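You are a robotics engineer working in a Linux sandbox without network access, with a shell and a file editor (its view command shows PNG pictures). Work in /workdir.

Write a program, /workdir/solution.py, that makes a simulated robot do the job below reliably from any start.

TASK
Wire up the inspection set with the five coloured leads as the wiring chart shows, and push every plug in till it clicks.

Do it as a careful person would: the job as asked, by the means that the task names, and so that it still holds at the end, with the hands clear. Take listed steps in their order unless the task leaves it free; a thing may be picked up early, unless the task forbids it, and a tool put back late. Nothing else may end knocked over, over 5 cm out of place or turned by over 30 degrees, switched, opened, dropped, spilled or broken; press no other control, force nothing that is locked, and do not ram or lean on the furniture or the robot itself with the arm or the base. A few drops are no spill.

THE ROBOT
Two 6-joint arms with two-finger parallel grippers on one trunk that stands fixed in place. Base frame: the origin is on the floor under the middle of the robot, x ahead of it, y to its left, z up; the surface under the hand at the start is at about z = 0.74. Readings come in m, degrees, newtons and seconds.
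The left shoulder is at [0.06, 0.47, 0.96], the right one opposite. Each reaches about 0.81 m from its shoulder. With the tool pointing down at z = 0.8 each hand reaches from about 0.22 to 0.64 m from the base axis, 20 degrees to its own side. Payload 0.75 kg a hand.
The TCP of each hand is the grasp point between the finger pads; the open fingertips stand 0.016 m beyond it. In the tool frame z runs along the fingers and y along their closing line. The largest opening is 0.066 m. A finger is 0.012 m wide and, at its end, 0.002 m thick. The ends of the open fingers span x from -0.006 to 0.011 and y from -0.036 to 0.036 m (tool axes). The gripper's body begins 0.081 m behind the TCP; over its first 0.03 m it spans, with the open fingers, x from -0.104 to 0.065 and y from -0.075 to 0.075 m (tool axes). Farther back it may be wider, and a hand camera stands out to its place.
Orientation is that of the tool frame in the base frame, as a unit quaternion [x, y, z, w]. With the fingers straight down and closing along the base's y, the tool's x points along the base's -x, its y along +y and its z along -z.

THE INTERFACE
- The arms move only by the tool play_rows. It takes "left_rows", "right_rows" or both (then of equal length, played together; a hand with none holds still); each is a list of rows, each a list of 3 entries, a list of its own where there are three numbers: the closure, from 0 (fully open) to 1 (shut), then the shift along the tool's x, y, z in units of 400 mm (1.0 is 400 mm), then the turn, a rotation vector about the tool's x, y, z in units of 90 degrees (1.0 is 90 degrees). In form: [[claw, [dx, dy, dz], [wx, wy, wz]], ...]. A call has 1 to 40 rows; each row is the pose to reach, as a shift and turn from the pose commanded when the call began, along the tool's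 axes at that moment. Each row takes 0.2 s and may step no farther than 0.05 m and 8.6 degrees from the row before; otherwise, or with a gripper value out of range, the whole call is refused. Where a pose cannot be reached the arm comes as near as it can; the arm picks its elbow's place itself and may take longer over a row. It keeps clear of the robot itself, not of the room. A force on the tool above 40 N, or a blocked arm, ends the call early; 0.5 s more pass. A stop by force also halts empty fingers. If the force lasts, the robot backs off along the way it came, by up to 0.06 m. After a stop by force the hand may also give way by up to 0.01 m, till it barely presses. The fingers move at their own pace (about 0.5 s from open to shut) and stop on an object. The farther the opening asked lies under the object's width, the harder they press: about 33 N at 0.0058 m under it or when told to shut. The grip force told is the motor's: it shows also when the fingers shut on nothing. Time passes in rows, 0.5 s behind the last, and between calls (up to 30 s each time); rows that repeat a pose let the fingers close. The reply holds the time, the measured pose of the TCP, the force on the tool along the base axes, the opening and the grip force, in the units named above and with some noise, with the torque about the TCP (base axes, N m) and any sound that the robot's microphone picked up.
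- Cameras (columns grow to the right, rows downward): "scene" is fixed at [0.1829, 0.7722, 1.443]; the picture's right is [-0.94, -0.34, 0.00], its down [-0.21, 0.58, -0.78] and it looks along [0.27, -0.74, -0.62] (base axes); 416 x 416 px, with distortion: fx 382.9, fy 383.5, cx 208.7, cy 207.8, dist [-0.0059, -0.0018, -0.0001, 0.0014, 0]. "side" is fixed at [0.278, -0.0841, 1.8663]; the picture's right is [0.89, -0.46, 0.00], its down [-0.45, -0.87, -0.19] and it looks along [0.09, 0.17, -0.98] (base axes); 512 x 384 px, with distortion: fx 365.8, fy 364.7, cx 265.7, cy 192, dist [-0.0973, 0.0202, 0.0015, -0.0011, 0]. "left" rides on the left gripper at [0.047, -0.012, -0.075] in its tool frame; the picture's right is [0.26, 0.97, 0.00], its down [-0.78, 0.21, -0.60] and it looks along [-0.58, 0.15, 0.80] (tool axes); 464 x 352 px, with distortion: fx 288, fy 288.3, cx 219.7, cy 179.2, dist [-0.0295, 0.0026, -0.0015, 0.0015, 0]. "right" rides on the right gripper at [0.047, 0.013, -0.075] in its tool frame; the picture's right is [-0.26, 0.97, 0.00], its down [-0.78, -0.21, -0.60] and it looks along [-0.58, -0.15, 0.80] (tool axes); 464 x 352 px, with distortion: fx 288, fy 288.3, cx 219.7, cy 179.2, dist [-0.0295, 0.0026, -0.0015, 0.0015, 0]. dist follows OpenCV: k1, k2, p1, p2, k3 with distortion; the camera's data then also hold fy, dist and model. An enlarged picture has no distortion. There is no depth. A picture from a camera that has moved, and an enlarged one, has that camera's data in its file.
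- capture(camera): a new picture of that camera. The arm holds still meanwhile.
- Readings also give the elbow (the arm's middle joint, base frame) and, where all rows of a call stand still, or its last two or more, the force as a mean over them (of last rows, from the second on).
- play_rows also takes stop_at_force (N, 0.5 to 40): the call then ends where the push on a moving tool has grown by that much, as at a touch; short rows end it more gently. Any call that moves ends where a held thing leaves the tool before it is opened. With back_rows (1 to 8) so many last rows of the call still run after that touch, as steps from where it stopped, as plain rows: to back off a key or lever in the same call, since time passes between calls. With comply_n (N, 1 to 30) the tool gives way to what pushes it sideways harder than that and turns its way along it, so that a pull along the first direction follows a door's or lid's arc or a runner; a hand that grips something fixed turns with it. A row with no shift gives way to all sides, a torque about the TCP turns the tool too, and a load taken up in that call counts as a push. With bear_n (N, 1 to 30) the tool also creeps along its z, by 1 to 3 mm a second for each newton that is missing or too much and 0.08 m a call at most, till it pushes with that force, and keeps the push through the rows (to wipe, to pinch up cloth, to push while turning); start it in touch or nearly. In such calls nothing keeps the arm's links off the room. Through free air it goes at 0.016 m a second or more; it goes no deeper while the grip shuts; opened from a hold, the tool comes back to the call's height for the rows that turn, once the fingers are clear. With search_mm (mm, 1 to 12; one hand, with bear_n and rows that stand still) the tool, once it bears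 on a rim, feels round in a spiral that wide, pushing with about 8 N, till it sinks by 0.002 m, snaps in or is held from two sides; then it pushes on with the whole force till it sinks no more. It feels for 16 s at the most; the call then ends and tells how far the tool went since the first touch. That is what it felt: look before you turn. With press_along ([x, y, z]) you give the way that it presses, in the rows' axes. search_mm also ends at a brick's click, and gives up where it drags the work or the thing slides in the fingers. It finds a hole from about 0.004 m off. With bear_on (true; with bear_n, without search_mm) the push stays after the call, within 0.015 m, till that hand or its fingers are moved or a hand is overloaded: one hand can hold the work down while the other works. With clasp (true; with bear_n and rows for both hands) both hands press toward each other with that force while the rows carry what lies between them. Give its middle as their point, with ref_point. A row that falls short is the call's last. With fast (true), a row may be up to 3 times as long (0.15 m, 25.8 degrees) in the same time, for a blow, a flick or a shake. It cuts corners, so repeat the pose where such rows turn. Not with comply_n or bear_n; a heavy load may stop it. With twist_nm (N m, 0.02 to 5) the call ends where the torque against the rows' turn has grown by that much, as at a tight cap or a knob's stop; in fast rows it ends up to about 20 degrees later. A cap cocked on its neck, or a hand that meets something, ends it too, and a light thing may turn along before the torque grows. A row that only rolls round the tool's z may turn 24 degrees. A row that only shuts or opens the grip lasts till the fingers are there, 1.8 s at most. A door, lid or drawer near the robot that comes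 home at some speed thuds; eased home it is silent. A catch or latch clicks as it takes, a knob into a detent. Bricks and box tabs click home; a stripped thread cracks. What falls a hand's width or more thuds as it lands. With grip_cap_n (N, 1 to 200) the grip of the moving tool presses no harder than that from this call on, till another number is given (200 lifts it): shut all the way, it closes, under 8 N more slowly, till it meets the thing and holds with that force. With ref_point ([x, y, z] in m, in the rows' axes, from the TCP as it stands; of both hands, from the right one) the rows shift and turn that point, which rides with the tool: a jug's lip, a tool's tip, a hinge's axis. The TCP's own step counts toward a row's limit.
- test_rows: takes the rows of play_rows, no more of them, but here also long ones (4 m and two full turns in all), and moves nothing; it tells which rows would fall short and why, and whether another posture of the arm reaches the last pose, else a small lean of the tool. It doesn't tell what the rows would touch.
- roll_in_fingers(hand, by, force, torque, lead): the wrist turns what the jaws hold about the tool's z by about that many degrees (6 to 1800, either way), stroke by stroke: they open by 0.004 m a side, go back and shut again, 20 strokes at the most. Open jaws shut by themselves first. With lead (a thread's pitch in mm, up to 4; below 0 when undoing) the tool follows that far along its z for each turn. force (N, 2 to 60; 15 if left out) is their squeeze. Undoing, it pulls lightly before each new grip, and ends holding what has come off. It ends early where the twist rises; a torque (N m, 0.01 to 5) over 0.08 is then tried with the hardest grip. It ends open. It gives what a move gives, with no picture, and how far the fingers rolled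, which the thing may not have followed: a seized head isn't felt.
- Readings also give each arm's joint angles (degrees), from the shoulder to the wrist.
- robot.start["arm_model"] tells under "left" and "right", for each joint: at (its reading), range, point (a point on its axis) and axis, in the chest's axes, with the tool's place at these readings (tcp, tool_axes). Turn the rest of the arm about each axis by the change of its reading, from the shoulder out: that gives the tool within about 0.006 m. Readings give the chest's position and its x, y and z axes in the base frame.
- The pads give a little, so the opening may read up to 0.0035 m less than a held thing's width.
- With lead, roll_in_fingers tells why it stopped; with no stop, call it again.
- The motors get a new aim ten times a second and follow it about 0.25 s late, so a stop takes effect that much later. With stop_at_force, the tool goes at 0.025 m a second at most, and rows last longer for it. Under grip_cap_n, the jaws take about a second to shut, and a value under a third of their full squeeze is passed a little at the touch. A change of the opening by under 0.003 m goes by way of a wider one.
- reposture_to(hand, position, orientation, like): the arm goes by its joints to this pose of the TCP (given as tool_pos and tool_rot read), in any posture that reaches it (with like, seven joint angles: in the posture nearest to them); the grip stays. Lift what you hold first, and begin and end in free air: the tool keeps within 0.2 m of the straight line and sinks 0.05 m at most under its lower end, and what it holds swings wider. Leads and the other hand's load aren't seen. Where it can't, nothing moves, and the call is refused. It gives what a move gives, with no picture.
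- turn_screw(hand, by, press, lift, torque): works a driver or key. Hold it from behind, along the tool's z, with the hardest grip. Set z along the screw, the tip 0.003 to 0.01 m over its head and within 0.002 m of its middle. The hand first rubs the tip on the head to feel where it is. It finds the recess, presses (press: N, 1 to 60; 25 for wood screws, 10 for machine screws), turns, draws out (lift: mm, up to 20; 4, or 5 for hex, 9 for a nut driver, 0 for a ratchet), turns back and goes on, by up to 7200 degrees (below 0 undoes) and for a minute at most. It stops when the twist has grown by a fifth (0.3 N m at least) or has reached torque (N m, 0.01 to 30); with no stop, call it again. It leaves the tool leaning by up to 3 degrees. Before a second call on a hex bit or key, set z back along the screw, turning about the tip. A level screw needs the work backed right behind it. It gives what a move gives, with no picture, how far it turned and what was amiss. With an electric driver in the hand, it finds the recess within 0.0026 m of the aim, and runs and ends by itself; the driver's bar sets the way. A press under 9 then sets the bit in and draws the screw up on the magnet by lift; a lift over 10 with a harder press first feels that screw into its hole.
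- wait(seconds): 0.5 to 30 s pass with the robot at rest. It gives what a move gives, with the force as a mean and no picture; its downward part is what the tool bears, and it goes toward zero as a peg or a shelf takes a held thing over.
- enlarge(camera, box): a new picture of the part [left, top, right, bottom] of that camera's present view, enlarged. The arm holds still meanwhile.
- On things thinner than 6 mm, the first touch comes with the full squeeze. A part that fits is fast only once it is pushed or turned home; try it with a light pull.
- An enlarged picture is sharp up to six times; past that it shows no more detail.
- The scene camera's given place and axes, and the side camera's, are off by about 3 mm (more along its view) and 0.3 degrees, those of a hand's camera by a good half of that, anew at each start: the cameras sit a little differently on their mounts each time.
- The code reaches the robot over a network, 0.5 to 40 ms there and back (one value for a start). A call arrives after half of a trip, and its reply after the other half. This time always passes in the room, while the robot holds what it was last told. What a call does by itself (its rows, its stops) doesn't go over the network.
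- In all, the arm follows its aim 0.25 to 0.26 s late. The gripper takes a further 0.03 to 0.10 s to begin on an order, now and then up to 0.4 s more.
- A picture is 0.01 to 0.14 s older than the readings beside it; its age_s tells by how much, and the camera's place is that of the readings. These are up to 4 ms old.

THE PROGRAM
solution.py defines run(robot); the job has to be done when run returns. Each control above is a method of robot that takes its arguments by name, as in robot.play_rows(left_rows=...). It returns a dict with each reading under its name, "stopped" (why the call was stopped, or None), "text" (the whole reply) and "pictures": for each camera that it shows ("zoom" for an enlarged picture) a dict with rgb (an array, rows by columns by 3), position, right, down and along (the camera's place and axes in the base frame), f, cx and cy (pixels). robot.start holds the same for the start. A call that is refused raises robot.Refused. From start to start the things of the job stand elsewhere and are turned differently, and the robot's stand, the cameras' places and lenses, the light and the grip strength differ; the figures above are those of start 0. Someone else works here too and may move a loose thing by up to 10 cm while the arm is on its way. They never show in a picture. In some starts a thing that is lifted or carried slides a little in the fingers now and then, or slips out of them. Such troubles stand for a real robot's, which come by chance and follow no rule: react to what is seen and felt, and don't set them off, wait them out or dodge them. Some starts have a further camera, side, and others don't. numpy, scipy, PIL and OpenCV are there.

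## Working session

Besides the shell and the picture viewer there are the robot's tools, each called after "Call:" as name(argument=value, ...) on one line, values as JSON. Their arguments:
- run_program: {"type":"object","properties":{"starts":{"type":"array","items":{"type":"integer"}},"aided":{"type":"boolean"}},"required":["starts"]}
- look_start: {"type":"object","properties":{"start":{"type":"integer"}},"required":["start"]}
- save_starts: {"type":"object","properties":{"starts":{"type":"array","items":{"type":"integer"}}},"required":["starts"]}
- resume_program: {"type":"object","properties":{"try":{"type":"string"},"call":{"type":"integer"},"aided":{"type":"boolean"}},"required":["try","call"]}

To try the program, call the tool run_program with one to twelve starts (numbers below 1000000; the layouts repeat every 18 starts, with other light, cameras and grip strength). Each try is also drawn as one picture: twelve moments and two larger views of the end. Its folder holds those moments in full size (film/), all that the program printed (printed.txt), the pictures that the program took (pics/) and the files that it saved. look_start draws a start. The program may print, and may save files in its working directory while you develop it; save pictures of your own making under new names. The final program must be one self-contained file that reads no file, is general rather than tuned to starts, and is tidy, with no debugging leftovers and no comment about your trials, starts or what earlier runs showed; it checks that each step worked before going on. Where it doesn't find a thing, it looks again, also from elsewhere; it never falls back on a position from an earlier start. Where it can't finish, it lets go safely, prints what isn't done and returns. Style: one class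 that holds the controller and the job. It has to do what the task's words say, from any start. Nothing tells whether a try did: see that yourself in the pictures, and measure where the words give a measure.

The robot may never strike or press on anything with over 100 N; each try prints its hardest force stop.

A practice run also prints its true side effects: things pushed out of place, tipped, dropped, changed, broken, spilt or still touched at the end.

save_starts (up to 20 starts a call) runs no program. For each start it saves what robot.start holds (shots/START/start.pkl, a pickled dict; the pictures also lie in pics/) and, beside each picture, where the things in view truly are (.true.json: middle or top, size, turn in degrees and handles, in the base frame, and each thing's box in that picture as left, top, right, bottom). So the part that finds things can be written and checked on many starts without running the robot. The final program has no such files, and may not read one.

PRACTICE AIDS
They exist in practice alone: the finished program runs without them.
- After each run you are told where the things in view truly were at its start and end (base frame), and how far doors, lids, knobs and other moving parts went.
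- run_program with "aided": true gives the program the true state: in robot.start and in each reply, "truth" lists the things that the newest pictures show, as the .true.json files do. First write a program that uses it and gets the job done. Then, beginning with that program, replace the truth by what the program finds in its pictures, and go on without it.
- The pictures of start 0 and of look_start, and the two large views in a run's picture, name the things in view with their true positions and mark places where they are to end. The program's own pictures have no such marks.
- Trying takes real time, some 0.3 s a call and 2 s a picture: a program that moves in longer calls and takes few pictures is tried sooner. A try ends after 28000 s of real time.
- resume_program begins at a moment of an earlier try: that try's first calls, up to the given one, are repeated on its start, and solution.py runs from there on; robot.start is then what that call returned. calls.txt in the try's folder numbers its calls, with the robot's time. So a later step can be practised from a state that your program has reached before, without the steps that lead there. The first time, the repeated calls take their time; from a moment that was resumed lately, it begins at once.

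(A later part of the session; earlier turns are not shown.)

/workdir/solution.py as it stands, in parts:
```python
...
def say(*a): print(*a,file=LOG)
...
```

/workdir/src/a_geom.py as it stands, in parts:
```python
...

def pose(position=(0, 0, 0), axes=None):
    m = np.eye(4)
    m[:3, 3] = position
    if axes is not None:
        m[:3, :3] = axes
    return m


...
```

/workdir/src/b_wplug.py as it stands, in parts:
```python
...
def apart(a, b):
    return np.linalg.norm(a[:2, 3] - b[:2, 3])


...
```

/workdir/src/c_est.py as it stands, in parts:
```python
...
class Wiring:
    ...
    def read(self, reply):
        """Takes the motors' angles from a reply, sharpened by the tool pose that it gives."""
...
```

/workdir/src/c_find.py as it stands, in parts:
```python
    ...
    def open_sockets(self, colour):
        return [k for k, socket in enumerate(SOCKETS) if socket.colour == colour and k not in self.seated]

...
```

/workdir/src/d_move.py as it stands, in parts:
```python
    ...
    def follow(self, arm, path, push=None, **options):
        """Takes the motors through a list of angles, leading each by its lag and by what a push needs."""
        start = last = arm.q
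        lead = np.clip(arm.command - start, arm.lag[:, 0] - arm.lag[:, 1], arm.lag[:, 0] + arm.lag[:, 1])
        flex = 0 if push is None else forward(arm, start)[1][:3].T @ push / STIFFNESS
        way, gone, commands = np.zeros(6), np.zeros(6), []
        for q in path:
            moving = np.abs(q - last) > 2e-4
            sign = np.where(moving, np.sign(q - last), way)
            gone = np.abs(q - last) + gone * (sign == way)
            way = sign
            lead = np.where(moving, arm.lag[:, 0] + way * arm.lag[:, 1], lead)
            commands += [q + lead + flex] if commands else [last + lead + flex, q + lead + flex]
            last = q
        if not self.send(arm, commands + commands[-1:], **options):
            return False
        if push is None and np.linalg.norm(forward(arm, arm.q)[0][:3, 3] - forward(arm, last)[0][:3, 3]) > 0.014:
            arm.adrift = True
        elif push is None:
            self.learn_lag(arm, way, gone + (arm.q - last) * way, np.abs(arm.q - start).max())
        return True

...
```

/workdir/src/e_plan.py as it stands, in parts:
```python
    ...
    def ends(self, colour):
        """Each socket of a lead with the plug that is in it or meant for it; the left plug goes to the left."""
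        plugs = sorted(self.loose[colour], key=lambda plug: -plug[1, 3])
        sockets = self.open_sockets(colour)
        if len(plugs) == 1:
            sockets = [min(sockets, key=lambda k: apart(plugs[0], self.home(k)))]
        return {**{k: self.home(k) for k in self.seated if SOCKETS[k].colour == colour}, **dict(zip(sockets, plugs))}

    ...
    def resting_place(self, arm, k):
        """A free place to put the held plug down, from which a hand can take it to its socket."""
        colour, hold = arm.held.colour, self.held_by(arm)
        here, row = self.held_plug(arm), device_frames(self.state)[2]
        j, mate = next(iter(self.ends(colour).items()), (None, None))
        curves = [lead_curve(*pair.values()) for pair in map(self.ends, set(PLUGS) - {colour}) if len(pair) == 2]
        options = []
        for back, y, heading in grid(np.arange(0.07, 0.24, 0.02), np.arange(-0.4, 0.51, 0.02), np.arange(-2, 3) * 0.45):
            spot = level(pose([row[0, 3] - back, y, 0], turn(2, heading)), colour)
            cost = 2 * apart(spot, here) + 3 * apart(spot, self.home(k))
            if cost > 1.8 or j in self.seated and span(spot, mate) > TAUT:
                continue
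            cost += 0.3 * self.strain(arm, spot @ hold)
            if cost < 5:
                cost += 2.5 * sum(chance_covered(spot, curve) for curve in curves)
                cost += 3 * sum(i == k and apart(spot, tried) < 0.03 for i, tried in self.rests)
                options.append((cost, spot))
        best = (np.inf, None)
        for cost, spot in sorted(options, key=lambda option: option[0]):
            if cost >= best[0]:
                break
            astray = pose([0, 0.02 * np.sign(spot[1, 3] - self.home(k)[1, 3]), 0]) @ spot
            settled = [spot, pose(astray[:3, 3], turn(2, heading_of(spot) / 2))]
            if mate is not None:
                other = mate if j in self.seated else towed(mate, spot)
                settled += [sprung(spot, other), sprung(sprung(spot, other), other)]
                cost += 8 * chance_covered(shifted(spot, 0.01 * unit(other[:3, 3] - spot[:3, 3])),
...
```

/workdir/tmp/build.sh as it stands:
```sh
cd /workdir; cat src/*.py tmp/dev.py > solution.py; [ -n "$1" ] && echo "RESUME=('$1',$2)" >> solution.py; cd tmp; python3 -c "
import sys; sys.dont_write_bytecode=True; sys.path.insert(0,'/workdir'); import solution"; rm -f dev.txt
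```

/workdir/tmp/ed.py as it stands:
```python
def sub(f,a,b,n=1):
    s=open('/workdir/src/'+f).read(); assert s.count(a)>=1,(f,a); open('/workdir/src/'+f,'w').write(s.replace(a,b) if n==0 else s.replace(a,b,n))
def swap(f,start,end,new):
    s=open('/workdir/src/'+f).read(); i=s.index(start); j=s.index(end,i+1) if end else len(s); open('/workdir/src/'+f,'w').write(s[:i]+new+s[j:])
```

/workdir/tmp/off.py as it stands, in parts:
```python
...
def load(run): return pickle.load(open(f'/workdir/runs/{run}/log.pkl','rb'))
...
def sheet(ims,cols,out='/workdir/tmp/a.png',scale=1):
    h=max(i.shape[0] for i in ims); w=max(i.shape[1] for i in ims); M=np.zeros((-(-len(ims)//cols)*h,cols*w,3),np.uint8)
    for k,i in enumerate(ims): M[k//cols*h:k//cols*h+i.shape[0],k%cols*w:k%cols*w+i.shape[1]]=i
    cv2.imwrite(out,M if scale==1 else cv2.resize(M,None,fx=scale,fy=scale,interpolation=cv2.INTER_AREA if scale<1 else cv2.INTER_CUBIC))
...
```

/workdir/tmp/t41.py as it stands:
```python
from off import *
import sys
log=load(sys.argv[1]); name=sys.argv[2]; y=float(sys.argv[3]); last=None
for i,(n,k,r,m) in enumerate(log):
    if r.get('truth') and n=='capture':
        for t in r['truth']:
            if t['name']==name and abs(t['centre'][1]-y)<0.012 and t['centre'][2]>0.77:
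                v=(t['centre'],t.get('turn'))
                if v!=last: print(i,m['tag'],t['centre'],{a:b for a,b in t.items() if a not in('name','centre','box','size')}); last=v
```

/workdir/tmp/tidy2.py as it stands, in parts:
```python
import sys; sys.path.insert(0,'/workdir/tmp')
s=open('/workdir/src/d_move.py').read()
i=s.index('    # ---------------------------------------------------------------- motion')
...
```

```bash
cd /workdir/tmp; cat > e52.py <<'EOF'
from ed import *
sub('d_move.py','''[:3, 3]) > 0.014:''','''[:3, 3]) > 0.026:''')
sub('e_plan.py','''                cost += 3 * sum(i == k and apart(spot, tried) < 0.03 for i, tried in self.rests)
''','''                cost += 3 * sum(i == k and apart(spot, tried) < 0.03 for i, tried in self.rests)
                if mate is not None and j not in self.seated:
                    cost += 3 * ((spot[1, 3] - mate[1, 3]) * np.sign(j - k) < 0.05)
''')
sub('e_plan.py','''        """A free place to put the held plug down, from which a hand can take it to its socket."""''','''        """A free place to put the held plug down, on its own side of the lead, from which it can go to its socket."""''')
EOF
python3 e52.py; cd ..; sh tmp/build.sh; python3 tmp/lint.py;  cat src/*.py | awk 'length>120'; grep -n "def ends" -A8 src/e_plan.py; grep -n "self.forget(colour, noted)" -B2 -A2 src/f_job.py
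```

```text
unused top ['run']
unused meth ['__init__']
unread attrs []
unknown self set()
anchor unused {None} undefined set() shadows set()
53:    def ends(self, colour):
54-        """Each socket of a lead with the plug that is in it or meant for it; the left plug goes to the left."""
55-        plugs = sorted(self.loose[colour], key=lambda plug: -plug[1, 3])
56-        sockets = self.open_sockets(colour)
57-        if len(plugs) == 1:
58-            sockets = [min(sockets, key=lambda k: apart(plugs[0], self.home(k)))]
59-        return {**{k: self.home(k) for k in self.seated if SOCKETS[k].colour == colour}, **dict(zip(sockets, plugs))}
60-
61-    def may_pass(self, colour, place):
286-            self.fumbles[k] += 1
287-            return False
288:        self.forget(colour, noted)
289-        return self.deliver(arm, k, square, direct is not None)
290-
```

```bash
cd /workdir/tmp; cat > e53.py <<'EOF'
from ed import *
sub('e_plan.py','''                if mate is not None and j not in self.seated:
                    cost += 3 * ((spot[1, 3] - mate[1, 3]) * np.sign(j - k) < 0.05)
''','''                cost += 3 * sum((spot[1, 3] - plug[1, 3]) * side < 0.05 for plug in self.loose[colour])
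''')
sub('e_plan.py','''        j, mate = next(iter(self.ends(colour).items()), (None, None))
''','''        j, mate = next(iter(self.ends(colour).items()), (None, None))
        side = 1 if k == self.open_sockets(colour)[0] else -1
''')
EOF
python3 e53.py; cd ..; sh tmp/build.sh; python3 tmp/lint.py;  cat src/*.py | awk 'length>120'
```

```text
unused top ['run']
unused meth ['__init__']
unread attrs []
unknown self set()
anchor unused {None} undefined set() shadows set()
```

Call:
run_program(starts=[372,376,363,373,360,367], aided=true)

```text
start 372: the program ran to its end; ended at 1379 s after 689 calls; force stops 0; side effects: none; picture: runs/023_start372/film.png
truly, at the start (base frame, m): red lead middle [0.371, 0.37, 0.743]; red plug middle [0.466, 0.444, 0.747], turned -67.0 degrees; red plug middle [0.491, 0.385, 0.747], turned -67.0 degrees; white lead middle [0.338, 0.085, 0.744]; white plug middle [0.432, 0.163, 0.746], turned -63.0 degrees; white plug middle [0.459, 0.109, 0.746], turned -66.0 degrees; yellow lead middle [0.307, 0.031, 0.744]; yellow plug middle [0.429, 0.017, 0.747], turned -110.0 degrees; yellow plug middle [0.406, -0.043, 0.746], turned -111.0 degrees; green lead middle [0.338, -0.129, 0.743]; green plug middle [0.46, -0.115, 0.747], turned -99.0 degrees; green plug middle [0.45, -0.178, 0.747], turned -99.0 degrees; blue lead middle [0.409, -0.361, 0.743]; blue plug middle [0.48, -0.264, 0.746], turned -52.0 degrees; blue plug middle [0.52, -0.314, 0.746], turned -52.0 degrees
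truly, at the end (base frame, m): red lead middle [0.415, 0.362, 0.762]; red plug middle [0.529, 0.415, 0.78], turned -90.0 degrees; red plug middle [0.529, 0.31, 0.78], turned -90.0 degrees; white lead middle [0.416, 0.194, 0.761]; white plug middle [0.531, 0.25, 0.78], turned -90.0 degrees; white plug middle [0.531, 0.145, 0.78], turned -90.0 degrees; yellow lead middle [0.428, -0.021, 0.761]; yellow plug middle [0.531, 0.085, 0.78], turned -90.0 degrees; yellow plug middle [0.531, -0.135, 0.78], turned -90.0 degrees; green lead middle [0.434, -0.102, 0.761]; green plug middle [0.53, 0.025, 0.78], turned -90.0 degrees; green plug middle [0.53, -0.23, 0.78], turned -90.0 degrees; blue lead middle [0.454, -0.193, 0.764]; blue plug middle [0.528, -0.035, 0.78], turned -89.0 degrees; blue plug middle [0.528, -0.35, 0.78], turned -90.0 degrees
All five leads are plugged in.
seated [0, 1, 2, 3, 4, 5, 6, 7, 8, 9]

start 376: the program ran to its end; ended at 1581 s after 772 calls; force stops 0; side effects: none; picture: runs/023_start376/film.png
truly, at the start (base frame, m): red lead middle [0.349, 0.419, 0.743]; red plug middle [0.467, 0.392, 0.747], turned -118.0 degrees; red plug middle [0.437, 0.336, 0.747], turned -118.0 degrees; white lead middle [0.275, 0.147, 0.743]; white plug middle [0.393, 0.184, 0.746], turned -88.0 degrees; white plug middle [0.395, 0.12, 0.746], turned -88.0 degrees; yellow lead middle [0.398, 0.067, 0.744]; yellow plug middle [0.495, 0.143, 0.746], turned -108.0 degrees; yellow plug middle [0.475, 0.082, 0.746], turned -108.0 degrees; green lead middle [0.349, -0.008, 0.744]; green plug middle [0.47, 0.008, 0.748], turned -98.0 degrees; green plug middle [0.462, -0.056, 0.747], turned -98.0 degrees; blue lead middle [0.376, -0.264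, 0.743]; blue plug middle [0.484, -0.21, 0.746], turned -79.0 degrees; blue plug middle [0.497, -0.273, 0.746], turned -79.0 degrees
truly, at the end (base frame, m): red lead middle [0.415, 0.363, 0.762]; red plug middle [0.529, 0.415, 0.78], turned -90.0 degrees; red plug middle [0.529, 0.31, 0.78], turned -90.0 degrees; white lead middle [0.415, 0.196, 0.761]; white plug middle [0.531, 0.25, 0.78], turned -90.0 degrees; white plug middle [0.531, 0.145, 0.78], turned -90.0 degrees; yellow lead middle [0.473, -0.024, 0.769]; yellow plug middle [0.531, 0.085, 0.78], turned -116.0 degrees; yellow plug middle [0.531, -0.135, 0.78], turned -91.0 degrees; green lead middle [0.445, -0.1, 0.764]; green plug middle [0.53, 0.025, 0.78], turned -91.0 degrees; green plug middle [0.53, -0.23, 0.78], turned -90.0 degrees; blue lead middle [0.455, -0.19, 0.769]; blue plug middle [0.528, -0.035, 0.78], turned -90.0 degrees; blue plug middle [0.528, -0.349, 0.78], turned -91.0 degrees; screw-in filter middle [0.34, 0.71, 0.746], turned -90.0 degrees
All five leads are plugged in.
seated [0, 1, 2, 3, 4, 5, 6, 7, 8, 9]

start 363: the program ran to its end; ended at 1247 s after 653 calls; force stops 0; side effects: none; picture: runs/023_start363/film.png
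truly, at the start (base frame, m): red lead middle [0.246, 0.246, 0.743]; red plug middle [0.321, 0.34, 0.747], turned -54.0 degrees; red plug middle [0.359, 0.288, 0.747], turned -54.0 degrees; white lead middle [0.391, 0.307, 0.746]; white plug middle [0.51, 0.304, 0.746], turned -108.0 degrees; white plug middle [0.49, 0.243, 0.746], turned -108.0 degrees; yellow lead middle [0.352, -0.056, 0.743]; yellow plug middle [0.45, 0.019, 0.746], turned -68.0 degrees; yellow plug middle [0.474, -0.04, 0.746], turned -68.0 degrees; green lead middle [0.324, -0.192, 0.743]; green plug middle [0.417, -0.112, 0.747], turned -65.0 degrees; green plug middle [0.445, -0.17, 0.747], turned -65.0 degrees; blue lead middle [0.394, -0.294, 0.743]; blue plug middle [0.507, -0.336, 0.746], turned -126.0 degrees; blue plug middle [0.47, -0.388, 0.746], turned -126.0 degrees
truly, at the end (base frame, m): red lead middle [0.415, 0.362, 0.761]; red plug middle [0.529, 0.415, 0.78], turned -90.0 degrees; red plug middle [0.529, 0.31, 0.78], turned -90.0 degrees; white lead middle [0.419, 0.196, 0.76]; white plug middle [0.531, 0.25, 0.78], turned -90.0 degrees; white plug middle [0.531, 0.145, 0.78], turned -90.0 degrees; yellow lead middle [0.428, -0.022, 0.76]; yellow plug middle [0.531, 0.085, 0.78], turned -90.0 degrees; yellow plug middle [0.531, -0.135, 0.78], turned -90.0 degrees; green lead middle [0.435, -0.094, 0.761]; green plug middle [0.53, 0.025, 0.78], turned -90.0 degrees; green plug middle [0.53, -0.23, 0.781], turned -91.0 degrees; blue lead middle [0.453, -0.192, 0.769]; blue plug middle [0.528, -0.035, 0.78], turned -90.0 degrees; blue plug middle [0.529, -0.35, 0.78], turned -90.0 degrees; screw-in filter middle [0.34, 0.71, 0.746], turned -90.0 degrees
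All five leads are plugged in.
seated [0, 1, 2, 3, 4, 5, 6, 7, 8, 9]

start 373: the program ran to its end; ended at 998 s after 538 calls; force stops 0; side effects: none; picture: runs/023_start373/film.png
truly, at the start (base frame, m): red lead middle [0.289, 0.384, 0.743]; red plug middle [0.409, 0.379, 0.747], turned -108.0 degrees; red plug middle [0.39, 0.318, 0.747], turned -108.0 degrees; white lead middle [0.37, 0.127, 0.743]; white plug middle [0.461, 0.208, 0.746], turned -67.0 degrees; white plug middle [0.49, 0.151, 0.746], turned -64.0 degrees; yellow lead middle [0.336, 0.084, 0.745]; yellow plug middle [0.454, 0.048, 0.747], turned -122.0 degrees; yellow plug middle [0.419, -0.007, 0.746], turned -123.0 degrees; green lead middle [0.279, -0.111, 0.745]; green plug middle [0.398, -0.084, 0.747], turned -92.0 degrees; green plug middle [0.396, -0.148, 0.748], turned -93.0 degrees; blue lead middle [0.362, -0.188, 0.743]; blue plug middle [0.475, -0.229, 0.746], turned -125.0 degrees; blue plug middle [0.439, -0.282, 0.746], turned -126.0 degrees
truly, at the end (base frame, m): red lead middle [0.415, 0.363, 0.761]; red plug middle [0.529, 0.415, 0.78], turned -90.0 degrees; red plug middle [0.529, 0.31, 0.78], turned -90.0 degrees; white lead middle [0.415, 0.198, 0.761]; white plug middle [0.531, 0.25, 0.78], turned -90.0 degrees; white plug middle [0.531, 0.145, 0.78], turned -90.0 degrees; yellow lead middle [0.427, -0.025, 0.76]; yellow plug middle [0.531, 0.085, 0.78], turned -90.0 degrees; yellow plug middle [0.531, -0.135, 0.78], turned -90.0 degrees; green lead middle [0.433, -0.102, 0.764]; green plug middle [0.53, 0.025, 0.78], turned -90.0 degrees; green plug middle [0.531, -0.23, 0.78], turned -90.0 degrees; blue lead middle [0.453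, -0.192, 0.768]; blue plug middle [0.528, -0.035, 0.78], turned -90.0 degrees; blue plug middle [0.528, -0.349, 0.78], turned -91.0 degrees; screw-in filter middle [0.34, 0.71, 0.746], turned -90.0 degrees
All five leads are plugged in.
seated [0, 1, 2, 3, 4, 5, 6, 7, 8, 9]

start 360: the program ran to its end; ended at 1158 s after 595 calls; force stops 0; side effects: none; picture: runs/023_start360/film.png
truly, at the start (base frame, m): red lead middle [0.383, 0.244, 0.743]; red plug middle [0.453, 0.342, 0.747], turned -51.0 degrees; red plug middle [0.493, 0.292, 0.747], turned -51.0 degrees; white lead middle [0.362, 0.096, 0.743]; white plug middle [0.463, 0.166, 0.746], turned -71.0 degrees; white plug middle [0.484, 0.106, 0.746], turned -71.0 degrees; yellow lead middle [0.37, 0.01, 0.743]; yellow plug middle [0.482, 0.062, 0.746], turned -80.0 degrees; yellow plug middle [0.492, -0.001, 0.746], turned -80.0 degrees; green lead middle [0.316, -0.132, 0.743]; green plug middle [0.438, -0.114, 0.747], turned -97.0 degrees; green plug middle [0.43, -0.178, 0.747], turned -97.0 degrees; blue lead middle [0.227, -0.283, 0.742]; blue plug middle [0.335, -0.23, 0.746], turned -80.0 degrees; blue plug middle [0.347, -0.293, 0.746], turned -79.0 degrees
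truly, at the end (base frame, m): red lead middle [0.415, 0.363, 0.762]; red plug middle [0.529, 0.415, 0.78], turned -90.0 degrees; red plug middle [0.529, 0.31, 0.78], turned -90.0 degrees; white lead middle [0.415, 0.198, 0.761]; white plug middle [0.531, 0.25, 0.78], turned -90.0 degrees; white plug middle [0.531, 0.145, 0.78], turned -90.0 degrees; yellow lead middle [0.427, -0.024, 0.76]; yellow plug middle [0.531, 0.085, 0.78], turned -90.0 degrees; yellow plug middle [0.531, -0.135, 0.78], turned -90.0 degrees; green lead middle [0.435, -0.104, 0.763]; green plug middle [0.53, 0.025, 0.78], turned -90.0 degrees; green plug middle [0.53, -0.23, 0.78], turned -90.0 degrees; blue lead middle [0.452, -0.193, 0.77]; blue plug middle [0.528, -0.035, 0.78], turned -89.0 degrees; blue plug middle [0.528, -0.35, 0.78], turned -90.0 degrees; screw-in filter middle [0.34, 0.71, 0.746], turned -90.0 degrees
All five leads are plugged in.
seated [0, 1, 2, 3, 4, 5, 6, 7, 8, 9]

start 367: the program ran to its end; ended at 860 s after 495 calls; force stops 0; side effects: none; picture: runs/023_start367/film.png
truly, at the start (base frame, m): red lead middle [0.319, 0.366, 0.743]; red plug middle [0.438, 0.389, 0.747], turned -94.0 degrees; red plug middle [0.433, 0.326, 0.747], turned -94.0 degrees; white lead middle [0.378, 0.226, 0.743]; white plug middle [0.5, 0.243, 0.746], turned -97.0 degrees; white plug middle [0.492, 0.18, 0.746], turned -97.0 degrees; yellow lead middle [0.372, -0.007, 0.743]; yellow plug middle [0.492, 0.02, 0.746], turned -92.0 degrees; yellow plug middle [0.489, -0.044, 0.746], turned -92.0 degrees; green lead middle [0.265, -0.084, 0.743]; green plug middle [0.385, -0.064, 0.747], turned -96.0 degrees; green plug middle [0.379, -0.127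, 0.747], turned -96.0 degrees; blue lead middle [0.254, -0.34, 0.743]; blue plug middle [0.326, -0.243, 0.746], turned -52.0 degrees; blue plug middle [0.365, -0.294, 0.746], turned -52.0 degrees
truly, at the end (base frame, m): red lead middle [0.415, 0.361, 0.762]; red plug middle [0.529, 0.415, 0.78], turned -89.0 degrees; red plug middle [0.529, 0.31, 0.78], turned -89.0 degrees; white lead middle [0.415, 0.197, 0.761]; white plug middle [0.531, 0.25, 0.78], turned -90.0 degrees; white plug middle [0.531, 0.145, 0.78], turned -90.0 degrees; yellow lead middle [0.427, -0.025, 0.76]; yellow plug middle [0.531, 0.085, 0.78], turned -90.0 degrees; yellow plug middle [0.531, -0.135, 0.78], turned -90.0 degrees; green lead middle [0.433, -0.102, 0.763]; green plug middle [0.53, 0.025, 0.78], turned -89.0 degrees; green plug middle [0.53, -0.23, 0.78], turned -91.0 degrees; blue lead middle [0.452, -0.193, 0.77]; blue plug middle [0.528, -0.035, 0.779], turned -89.0 degrees; blue plug middle [0.528, -0.35, 0.78], turned -90.0 degrees; screw-in filter middle [0.34, 0.71, 0.746], turned -90.0 degrees
All five leads are plugged in.
seated [0, 1, 2, 3, 4, 5, 6, 7, 8, 9]
```

```bash
cd /workdir; for s in 372 376 363 373 360 367; do echo "== $s"; python3 tmp/sum.py 023_start$s | grep -vE '^[0-9]+ k. see. @\S+ snap[0-9]+ gap\S+ =>T' | cut -c1-200; done; cd tmp; python3 t41.py 023_start376 "yellow plug" 0.085 | tail -2
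```

```text
== 372
185 k4 seeL =>F
194 k5 seeR @r(463,-110,-9) rest(376,-60,-26) =>T
222 k5 seeR @r(391,-59,17) rest(416,-80,-52) =>T
359 k8 seeR @r(427,-150,-50) cov159 dragT =>T
426 k7 seeR @r(401,-26,-54) cov75 dragT =>T
453 k7 seeL @l(356,52,-64) rest(355,40,52) =>T
519 k4 seeL @l(505,145,18) cov1015 dragF =>F
530 k4 seeL @l(503,144,18) cov957 seeL NOSIGHT STOP550pull_clear FAR550 STOP552pull_clear FAR552 STOP554pull_clear FAR554 FAR558 dragT =>T
571 k4 seeL seeL NOSIGHT cov313 seeL NOSIGHT dragT =>T
599 k4 seeL @l(391,128,71) cov28 snap13 gap0.3 =>T
  gap0.0 gap0.5 gap-0.6 gap-0.4 gap0.2 gap-0.5 gap-0.4 gap-0.6 gap-0.5 gap0.3 seated [0, 1, 2, 3, 4, 5, 6, 7, 8, 9]
== 376
102 k5 seeL @l(479,11,-7) FAR113 snap15 gap0.3 =>T
186 k6 seeR @r(496,-207,23) dragT =>T
211 k6 seeR seeR @r(523,-272,17) dragT =>T
236 k6 seeR @r(487,-279,22) rest(381,-240,-52) =>T
260 k6 seeR @r(405,-225,23) rest(361,-400,-52) =>T
326 k7 seeL =>F
409 k7 seeL @l(483,81,7) rest(340,20,26) =>T
440 k7 seeR @r(345,29,62) cov1 snap13 gap-0.4 =>T
565 k4 seeL @l(468,56,117) cov15 dragT =>T
590 k4 seeL @l(389,14,173) rest(439,80,0) =>T
613 k4 seeL @l(403,27,-89) cov106 seeL dragT =>T
637 k4 seeL @l(378,42,-98) cov62 seeL dragT =>T
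660 k4 seeL @l(371,49,-99) cov92 seeL dragT =>T
684 k4 seeL @l(361,57,-111) cov18 snap13 gap0.1 =>T
  gap-0.1 gap0.2 gap-0.5 gap-0.4 gap-0.1 gap-0.3 gap-0.9 gap-0.2 gap-0.5 gap0.7 seated [0, 1, 2, 3, 4, 5, 6, 7, 8, 9]
== 363
97 k5 seeR @r(423,-108,25) rest(358,100,52) =>T
127 k5 seeL @l(363,107,58) cov48 STOP146pull_clear FAR146 FAR151 dragT =>T
159 k5 FAR160 seeL @l(441,45,37) snap12 gap0.0 =>T
241 k7 seeL @l(485,-35,-30) rest(338,0,26) STOP258carry FAR258 =>T
354 k3 seeL @l(491,246,-18) m0.47 snap13 gap-0.3 =>T
473 k1 seeL =>F
479 k1 seeL @l(376,259,28) cov210 dragT =>T
  gap0.2 gap0.6 gap-0.2 gap-0.1 gap0.7 gap1.3 PUSH_HOME [15.83 -0.39 -0.3 ] gap-0.3 gap-0.5 gap-0.9 gap2.0 PUSH_HOME [15.01 0.19 -0.88] gap-0.8 gap-0.2 seated [0, 1, 2, 3, 4, 5, 6, 7, 8, 9]
== 373
165 k3 seeL @l(491,147,26) m0.45 snap13 gap-0.4 =>T
207 k2 seeL @l(466,208,13) m0.47 snap10 gap-0.6 =>T
281 k5 seeR @r(399,-87,-3) rest(377,-40,-26) =>T
303 k5 seeL @l(387,-38,-7) FAR314 snap20 gap0.0 =>T
422 k8 seeR @r(400,-151,-60) cov12 dragT =>T
  gap-0.3 gap0.1 gap-0.2 gap-0.2 gap0.4 gap-0.3 gap-0.7 gap-0.5 gap-0.6 gap0.3 seated [0, 1, 2, 3, 4, 5, 6, 7, 8, 9]
== 360
242 k7 seeR @r(492,1,-3) FAR252 snap14 gap-1.0 =>T
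320 k5 seeR @r(447,-105,33) cov304 dragT =>T
341 k5 seeR @r(400,-166,44) rest(371,-100,-52) =>T
374 k5 seeR @r(400,-83,12) cov56 seeR dragT =>T
400 k5 seeR @r(337,-143,32) rest(451,-60,-52) =>T
460 k6 seeR =>F
  gap0.5 gap0.3 gap0.0 gap-0.0 gap0.2 gap-0.3 gap-0.4 gap-0.7 gap-0.9 gap0.2 seated [0, 1, 2, 3, 4, 5, 6, 7, 8, 9]
== 367
343 k6 seeR @r(323,-240,38) rest(369,-220,-52) =>T
  gap0.3 gap0.7 gap-0.3 gap-0.1 gap0.6 gap-0.0 gap0.4 gap-1.1 gap-1.4 gap-0.3 seated [0, 1, 2, 3, 4, 5, 6, 7, 8, 9]
703 watch [0.509, 0.085, 0.78] {'yaw': 168.0, 'tilt': 90, 'foot_top_z': [0.773, 0.787]}
716 gap_at [0.531, 0.085, 0.78] {'yaw': -116.0, 'tilt': 90, 'foot_top_z': [0.773, 0.787]}
```

```bash
cd /workdir; grep -n "gap_at" runs/023_start376/dev.txt | tail -11 | cut -c1-70; python3 tmp/pics.py 023_start376 3 0.9 716 717 742 747 752 757 2>&1 | tail -3; cat tmp/pics.py | head -12
```

```text
685: gap_at 716-717 l 4 -> [0.0001 (534,88,1)] 
690: gap_at 721-722 l 0 -> [-0.0001 (533,417,0)] 
695: gap_at 726-727 l 1 -> [0.0002 (533,312,0)] 
700: gap_at 731-732 l 2 -> [-0.0005 (533,253,0)] 
705: gap_at 736-737 l 3 -> [-0.0004 (533,148,0)] 
710: gap_at 741-742 l 4 -> [-0.0001 (534,88,1)] 
715: gap_at 746-747 l 5 -> [-0.0003 (535,28,-0)] 
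721: gap_at 752-753 r 6 -> [-0.0009 (535,-32,1)] 
726: gap_at 757-758 r 7 -> [-0.0002 (535,-131,-1)] 
731: gap_at 762-763 r 8 -> [-0.0005 (536,-226,0)] 
735: gap_at 766-767 r 9 -> [0.0007 (535,-346,-1)] 
exec(open('/workdir/tmp/off.py').read())
run=sys.argv[1]; log=load(run); want=sys.argv[4:]; ims=[]
idx=[]
for w in want:
    if '-' in w: a,b=map(int,w.rstrip('z').split('-')); idx+=[i for i in range(a,min(b+1,len(log))) if log[i][0]=='capture' or (w.endswith('z') and log[i][0]=='enlarge')]
    else: idx.append(int(w))
for i in idx:
    n,k,r,m=log[i]
    if not r.get('pictures'): continue
    im=list(r['pictures'].values())[0]['rgb'][::-1,::-1,::-1].copy(); cv2.putText(im,f"{i} {m['tag'][:14]}",(4,16),0,.55,(0,0,255),2); ims.append(im)
sheet(ims,int(sys.argv[2]),scale=float(sys.argv[3]))
```

View /workdir/tmp/a.png

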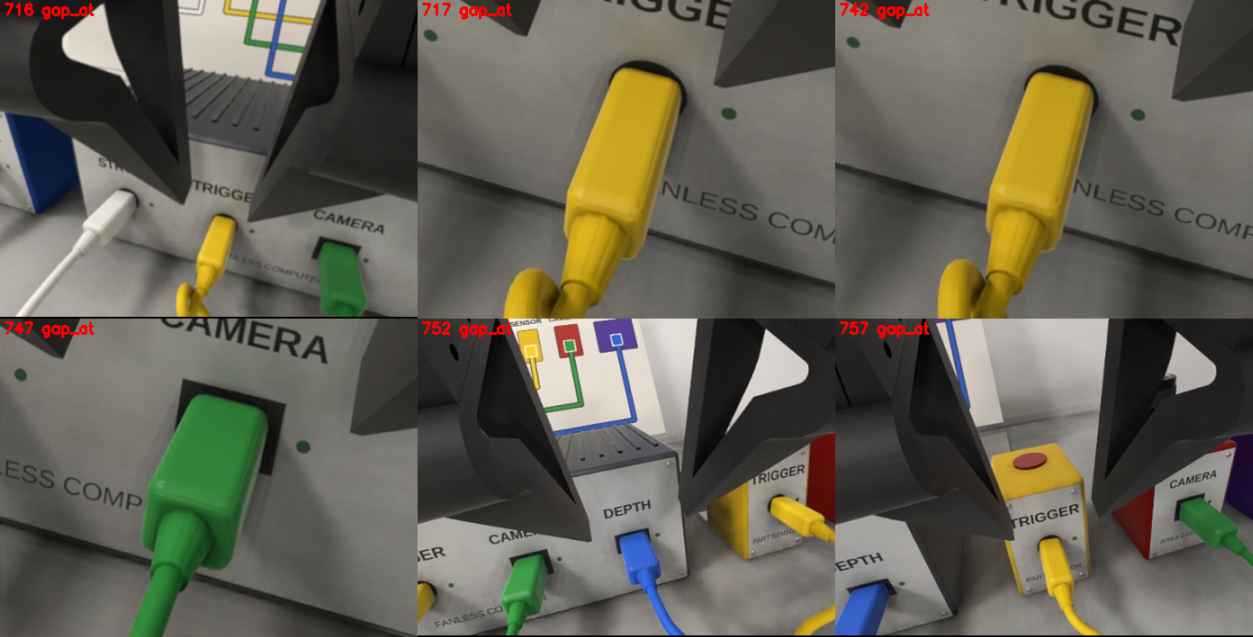

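```bash
cd /workdir; grep -n "watch" runs/023_start376/dev.txt | head -8 | cut -c1-60; grep -n "gap_at" runs/023_start376/dev.txt | head -2 | cut -c1-70; python3 tmp/pics.py 023_start376 3 0.9 $(grep "watch" runs/023_start376/dev.txt | sed -n 2p | awk '{split($2,a,"-"); print a[1]}') $(grep "gap_at" runs/023_start376/dev.txt | head -1 | awk '{split($2,a,"-"); print a[1],a[2]}') 722 732 767
```

```text
48:   watch 74-75 r -> True m0.93 grip [ 3.8 -0.  13.2] tilt
51:   watch 77-78 r -> True m0.93 grip [ 4.  -0.1 13.4] tilt
53:   watch 80-81 r -> True m0.95 grip [ 3.8  0.1 13.4] tilt
55:   watch 83-84 r -> True m0.90 grip [ 3.9 -0.1 13.6] tilt
88:   watch 114-115 l -> True m0.72 grip [ 4.7  0.2 11.1] ti
91:   watch 117-118 l -> True m0.68 grip [ 4.9 -0.  10.3] ti
93:   watch 120-121 l -> True m0.68 grip [ 4.9 -0.1 10.7] ti
95:   watch 123-124 l -> True m0.70 grip [ 4.7 -0.1 10.8] ti
70: gap_at 97-98 r 9 -> [0.0003 (538,-346,1)] 
111: gap_at 138-139 l 5 -> [0.0003 (536,27,0)] 
```

View /workdir/tmp/a.png

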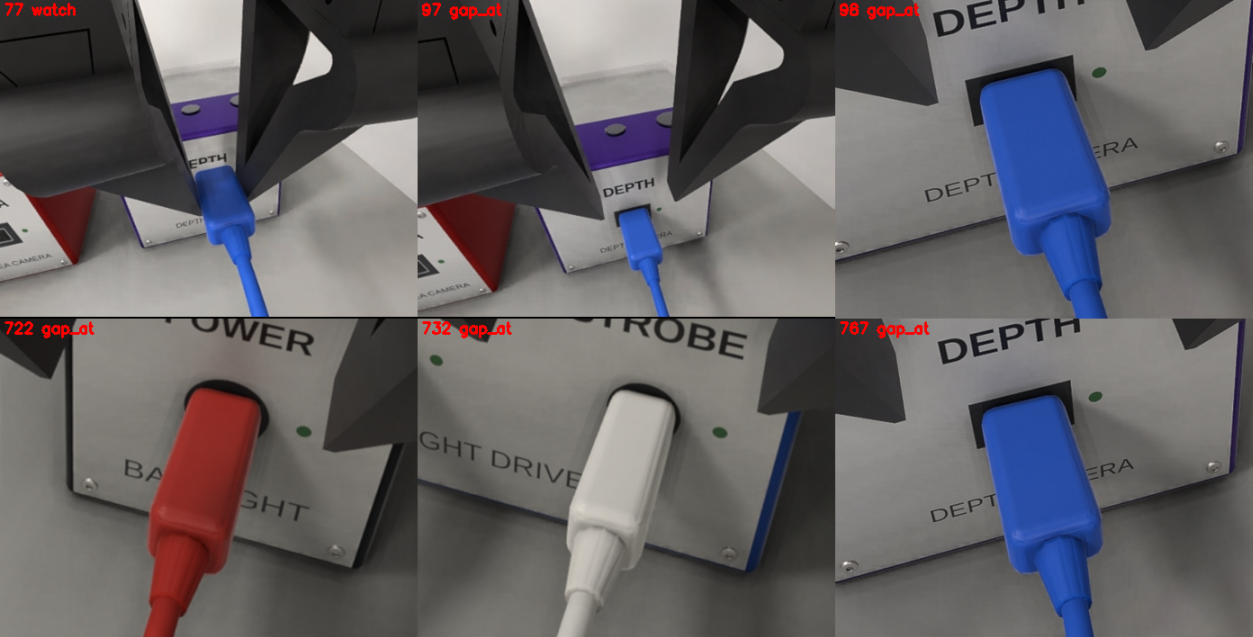

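```bash
cd /workdir/tmp; cat > t43.py <<'EOF'
exec(open('/workdir/tmp/off.py').read())
runs={}
for d in sorted(glob.glob('/workdir/runs/02[0-3]_start*')):
    runs[int(d.split('start')[1])%18]=d.split('/')[-1]
ims=[]
for L in range(18):
    log=load(runs[L]); off={2:.1,14:.1,6:-.1,11:-.1,17:-.1}.get(L,0)
    best=None
    for name,p in log[0][2]['pictures'].items():
        if name not in('scene',): continue
        C=np.array([p['right'],p['down'],p['along']]); o=np.array(p['position'])
        Y,S=np.meshgrid(np.linspace(0.40,-0.28,420)+off,np.linspace(0.36,0.0,200))
        P=np.stack([0.76+S*0.3,Y,0.74+S],-1)
        c=(P-o)@C.T; u=p['cx']+p['f']*c[...,0]/c[...,2]; v=p['cy']+p['f']*c[...,1]/c[...,2]
        im=cv2.remap(np.ascontiguousarray(p['rgb']),u.astype(np.float32),v.astype(np.float32),cv2.INTER_CUBIC)[...,::-1].copy()
        cv2.putText(im,f"{L}",(4,16),0,.6,(0,0,255),2); ims.append(im)
sheet(ims,4,scale=0.85)
EOF
python3 t43.py
```

```text
(no output)
```

View /workdir/tmp/a.png

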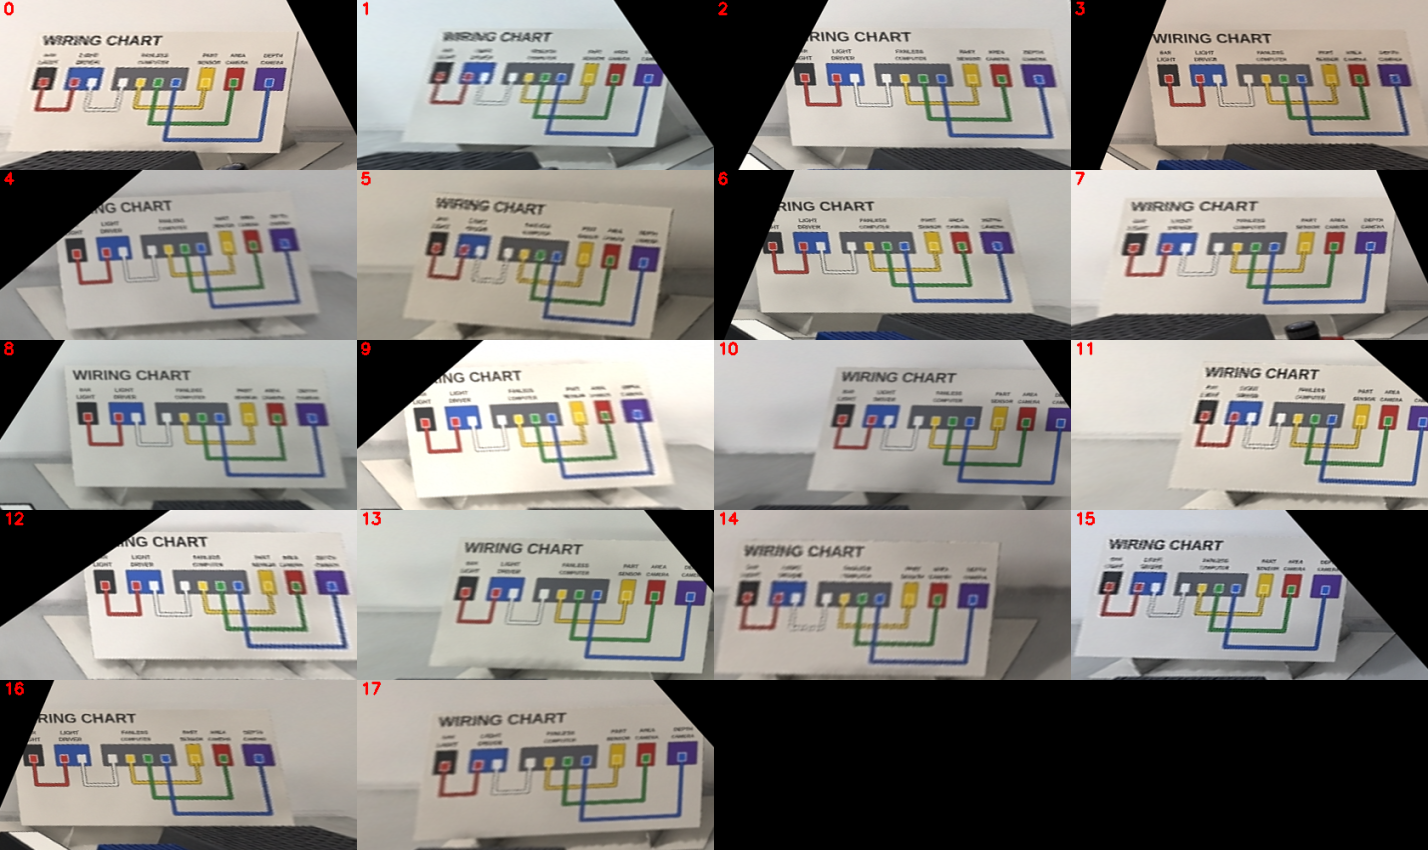

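```bash
cd /workdir; cat src/*.py > solution.py; cp -r src tmp/src_final1; python3 - <<'EOF'
import re,ast
s=open('/workdir/solution.py').read(); ast.parse(s)
L=s.split('\n'); print(len(L), max(map(len,L)))
for i,l in enumerate(L):
    if re.match(r'(def|class) ',l) and not (L[i-1]==''==L[i-2]): print('gap',i,l, '|',L[i-2])
    if re.match(r'    def ',l) and not (L[i-1]=='' or L[i-1].strip().startswith('@')) : print('gap',i,l)
    if l==''and i>2 and L[i-1]==''==L[i-2]: print('triple',i)
    if l.rstrip()!=l: print('ws',i)
print([w for w in ('open(','pickle','truth','json','sleep','say(') if w in s])
EOF
grep -n "^ *# ---" solution.py; grep -n "#" solution.py | grep -v "# ---" | cut -c1-150
```

```text
1675 120
gap 573 class Wiring: | # -------------------------------------------------------------------- the controller and the job
[]
18:# -------------------------------------------------------------------- the robot
140:# -------------------------------------------------------------------- the devices and their pictures
337:# -------------------------------------------------------------------- the plugs and their leads
572:# -------------------------------------------------------------------- the controller and the job
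618:    # ---------------------------------------------------------------- pictures
808:    # ---------------------------------------------------------------- plugs and leads in pictures
959:    # ---------------------------------------------------------------- motion
1100:    # ---------------------------------------------------------------- planning
1282:    # ---------------------------------------------------------------- looking round
1334:    # ---------------------------------------------------------------- taking hold
1451:    # ---------------------------------------------------------------- plugging in
1626:    # ---------------------------------------------------------------- the job
23:TRUNK = (0.36, 1.2, 0.88)  # depth, width and height of the stand under the chest
24:MOTORS = [0, 1, 3, 4, 5, 6]  # the joint readings that belong to a motor
26:# A motor rests short of its command by a bias, plus or minus a share for friction; both are learnt on the way.
31:STIFFNESS = np.array([165, 200, 300, 50, 90, 50])  # N m per radian
142:# The inspection set from the robot's left to its right: width, height and depth of each housing, and
143:# each socket's place on the face (to the left of the middle) with the lead that the chart gives it.
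152:DEVICE_TOPS = (0, 0, 0, 0.005, 0.045, 0.003)  # how far lenses and knobs stand over each housing
153:DEVICE_GAP = 0.042  # first guess of the space between two housings
157:# The dark surround of each kind of socket: a radius, or half a width and half a height.
163:# Corners of a hull round one finger: tool x, distance outward from its pad, tool z.
167:# The estimate: for each arm its joints' zero errors, sag, loose play and the camera's seat; then the row.
339:# Width and height of each plug's body and the length of its metal tip. A plug's frame lies in the middle of its
340:# body, with x toward the tip and z up.
348:TAUT = 0.87 * LEAD_LENGTH  # the longest span that a lead is asked to bridge
349:HANGING = 0.044  # how high over the table a plugged lead may hang
353:HOVER = (0.012, 0, -0.07)  # where the tool waits before a grip, in its own frame
354:BEFORE_SOCKET = (-0.03, 0, 0.035)  # where a plug waits before it goes in, from its seated pose
355:COLOUR_BIAS = 0.0012  # a coloured plug looks that much deeper in its socket than it is
356:FLUSH_GAP = 0.001  # a plug that stands out farther is pushed again
357:HOME_GAP = 0.0023  # a plug that still does after that push isn't in
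358:MOST_SETBACKS = 15  # steps spent on one socket before it is given up
```

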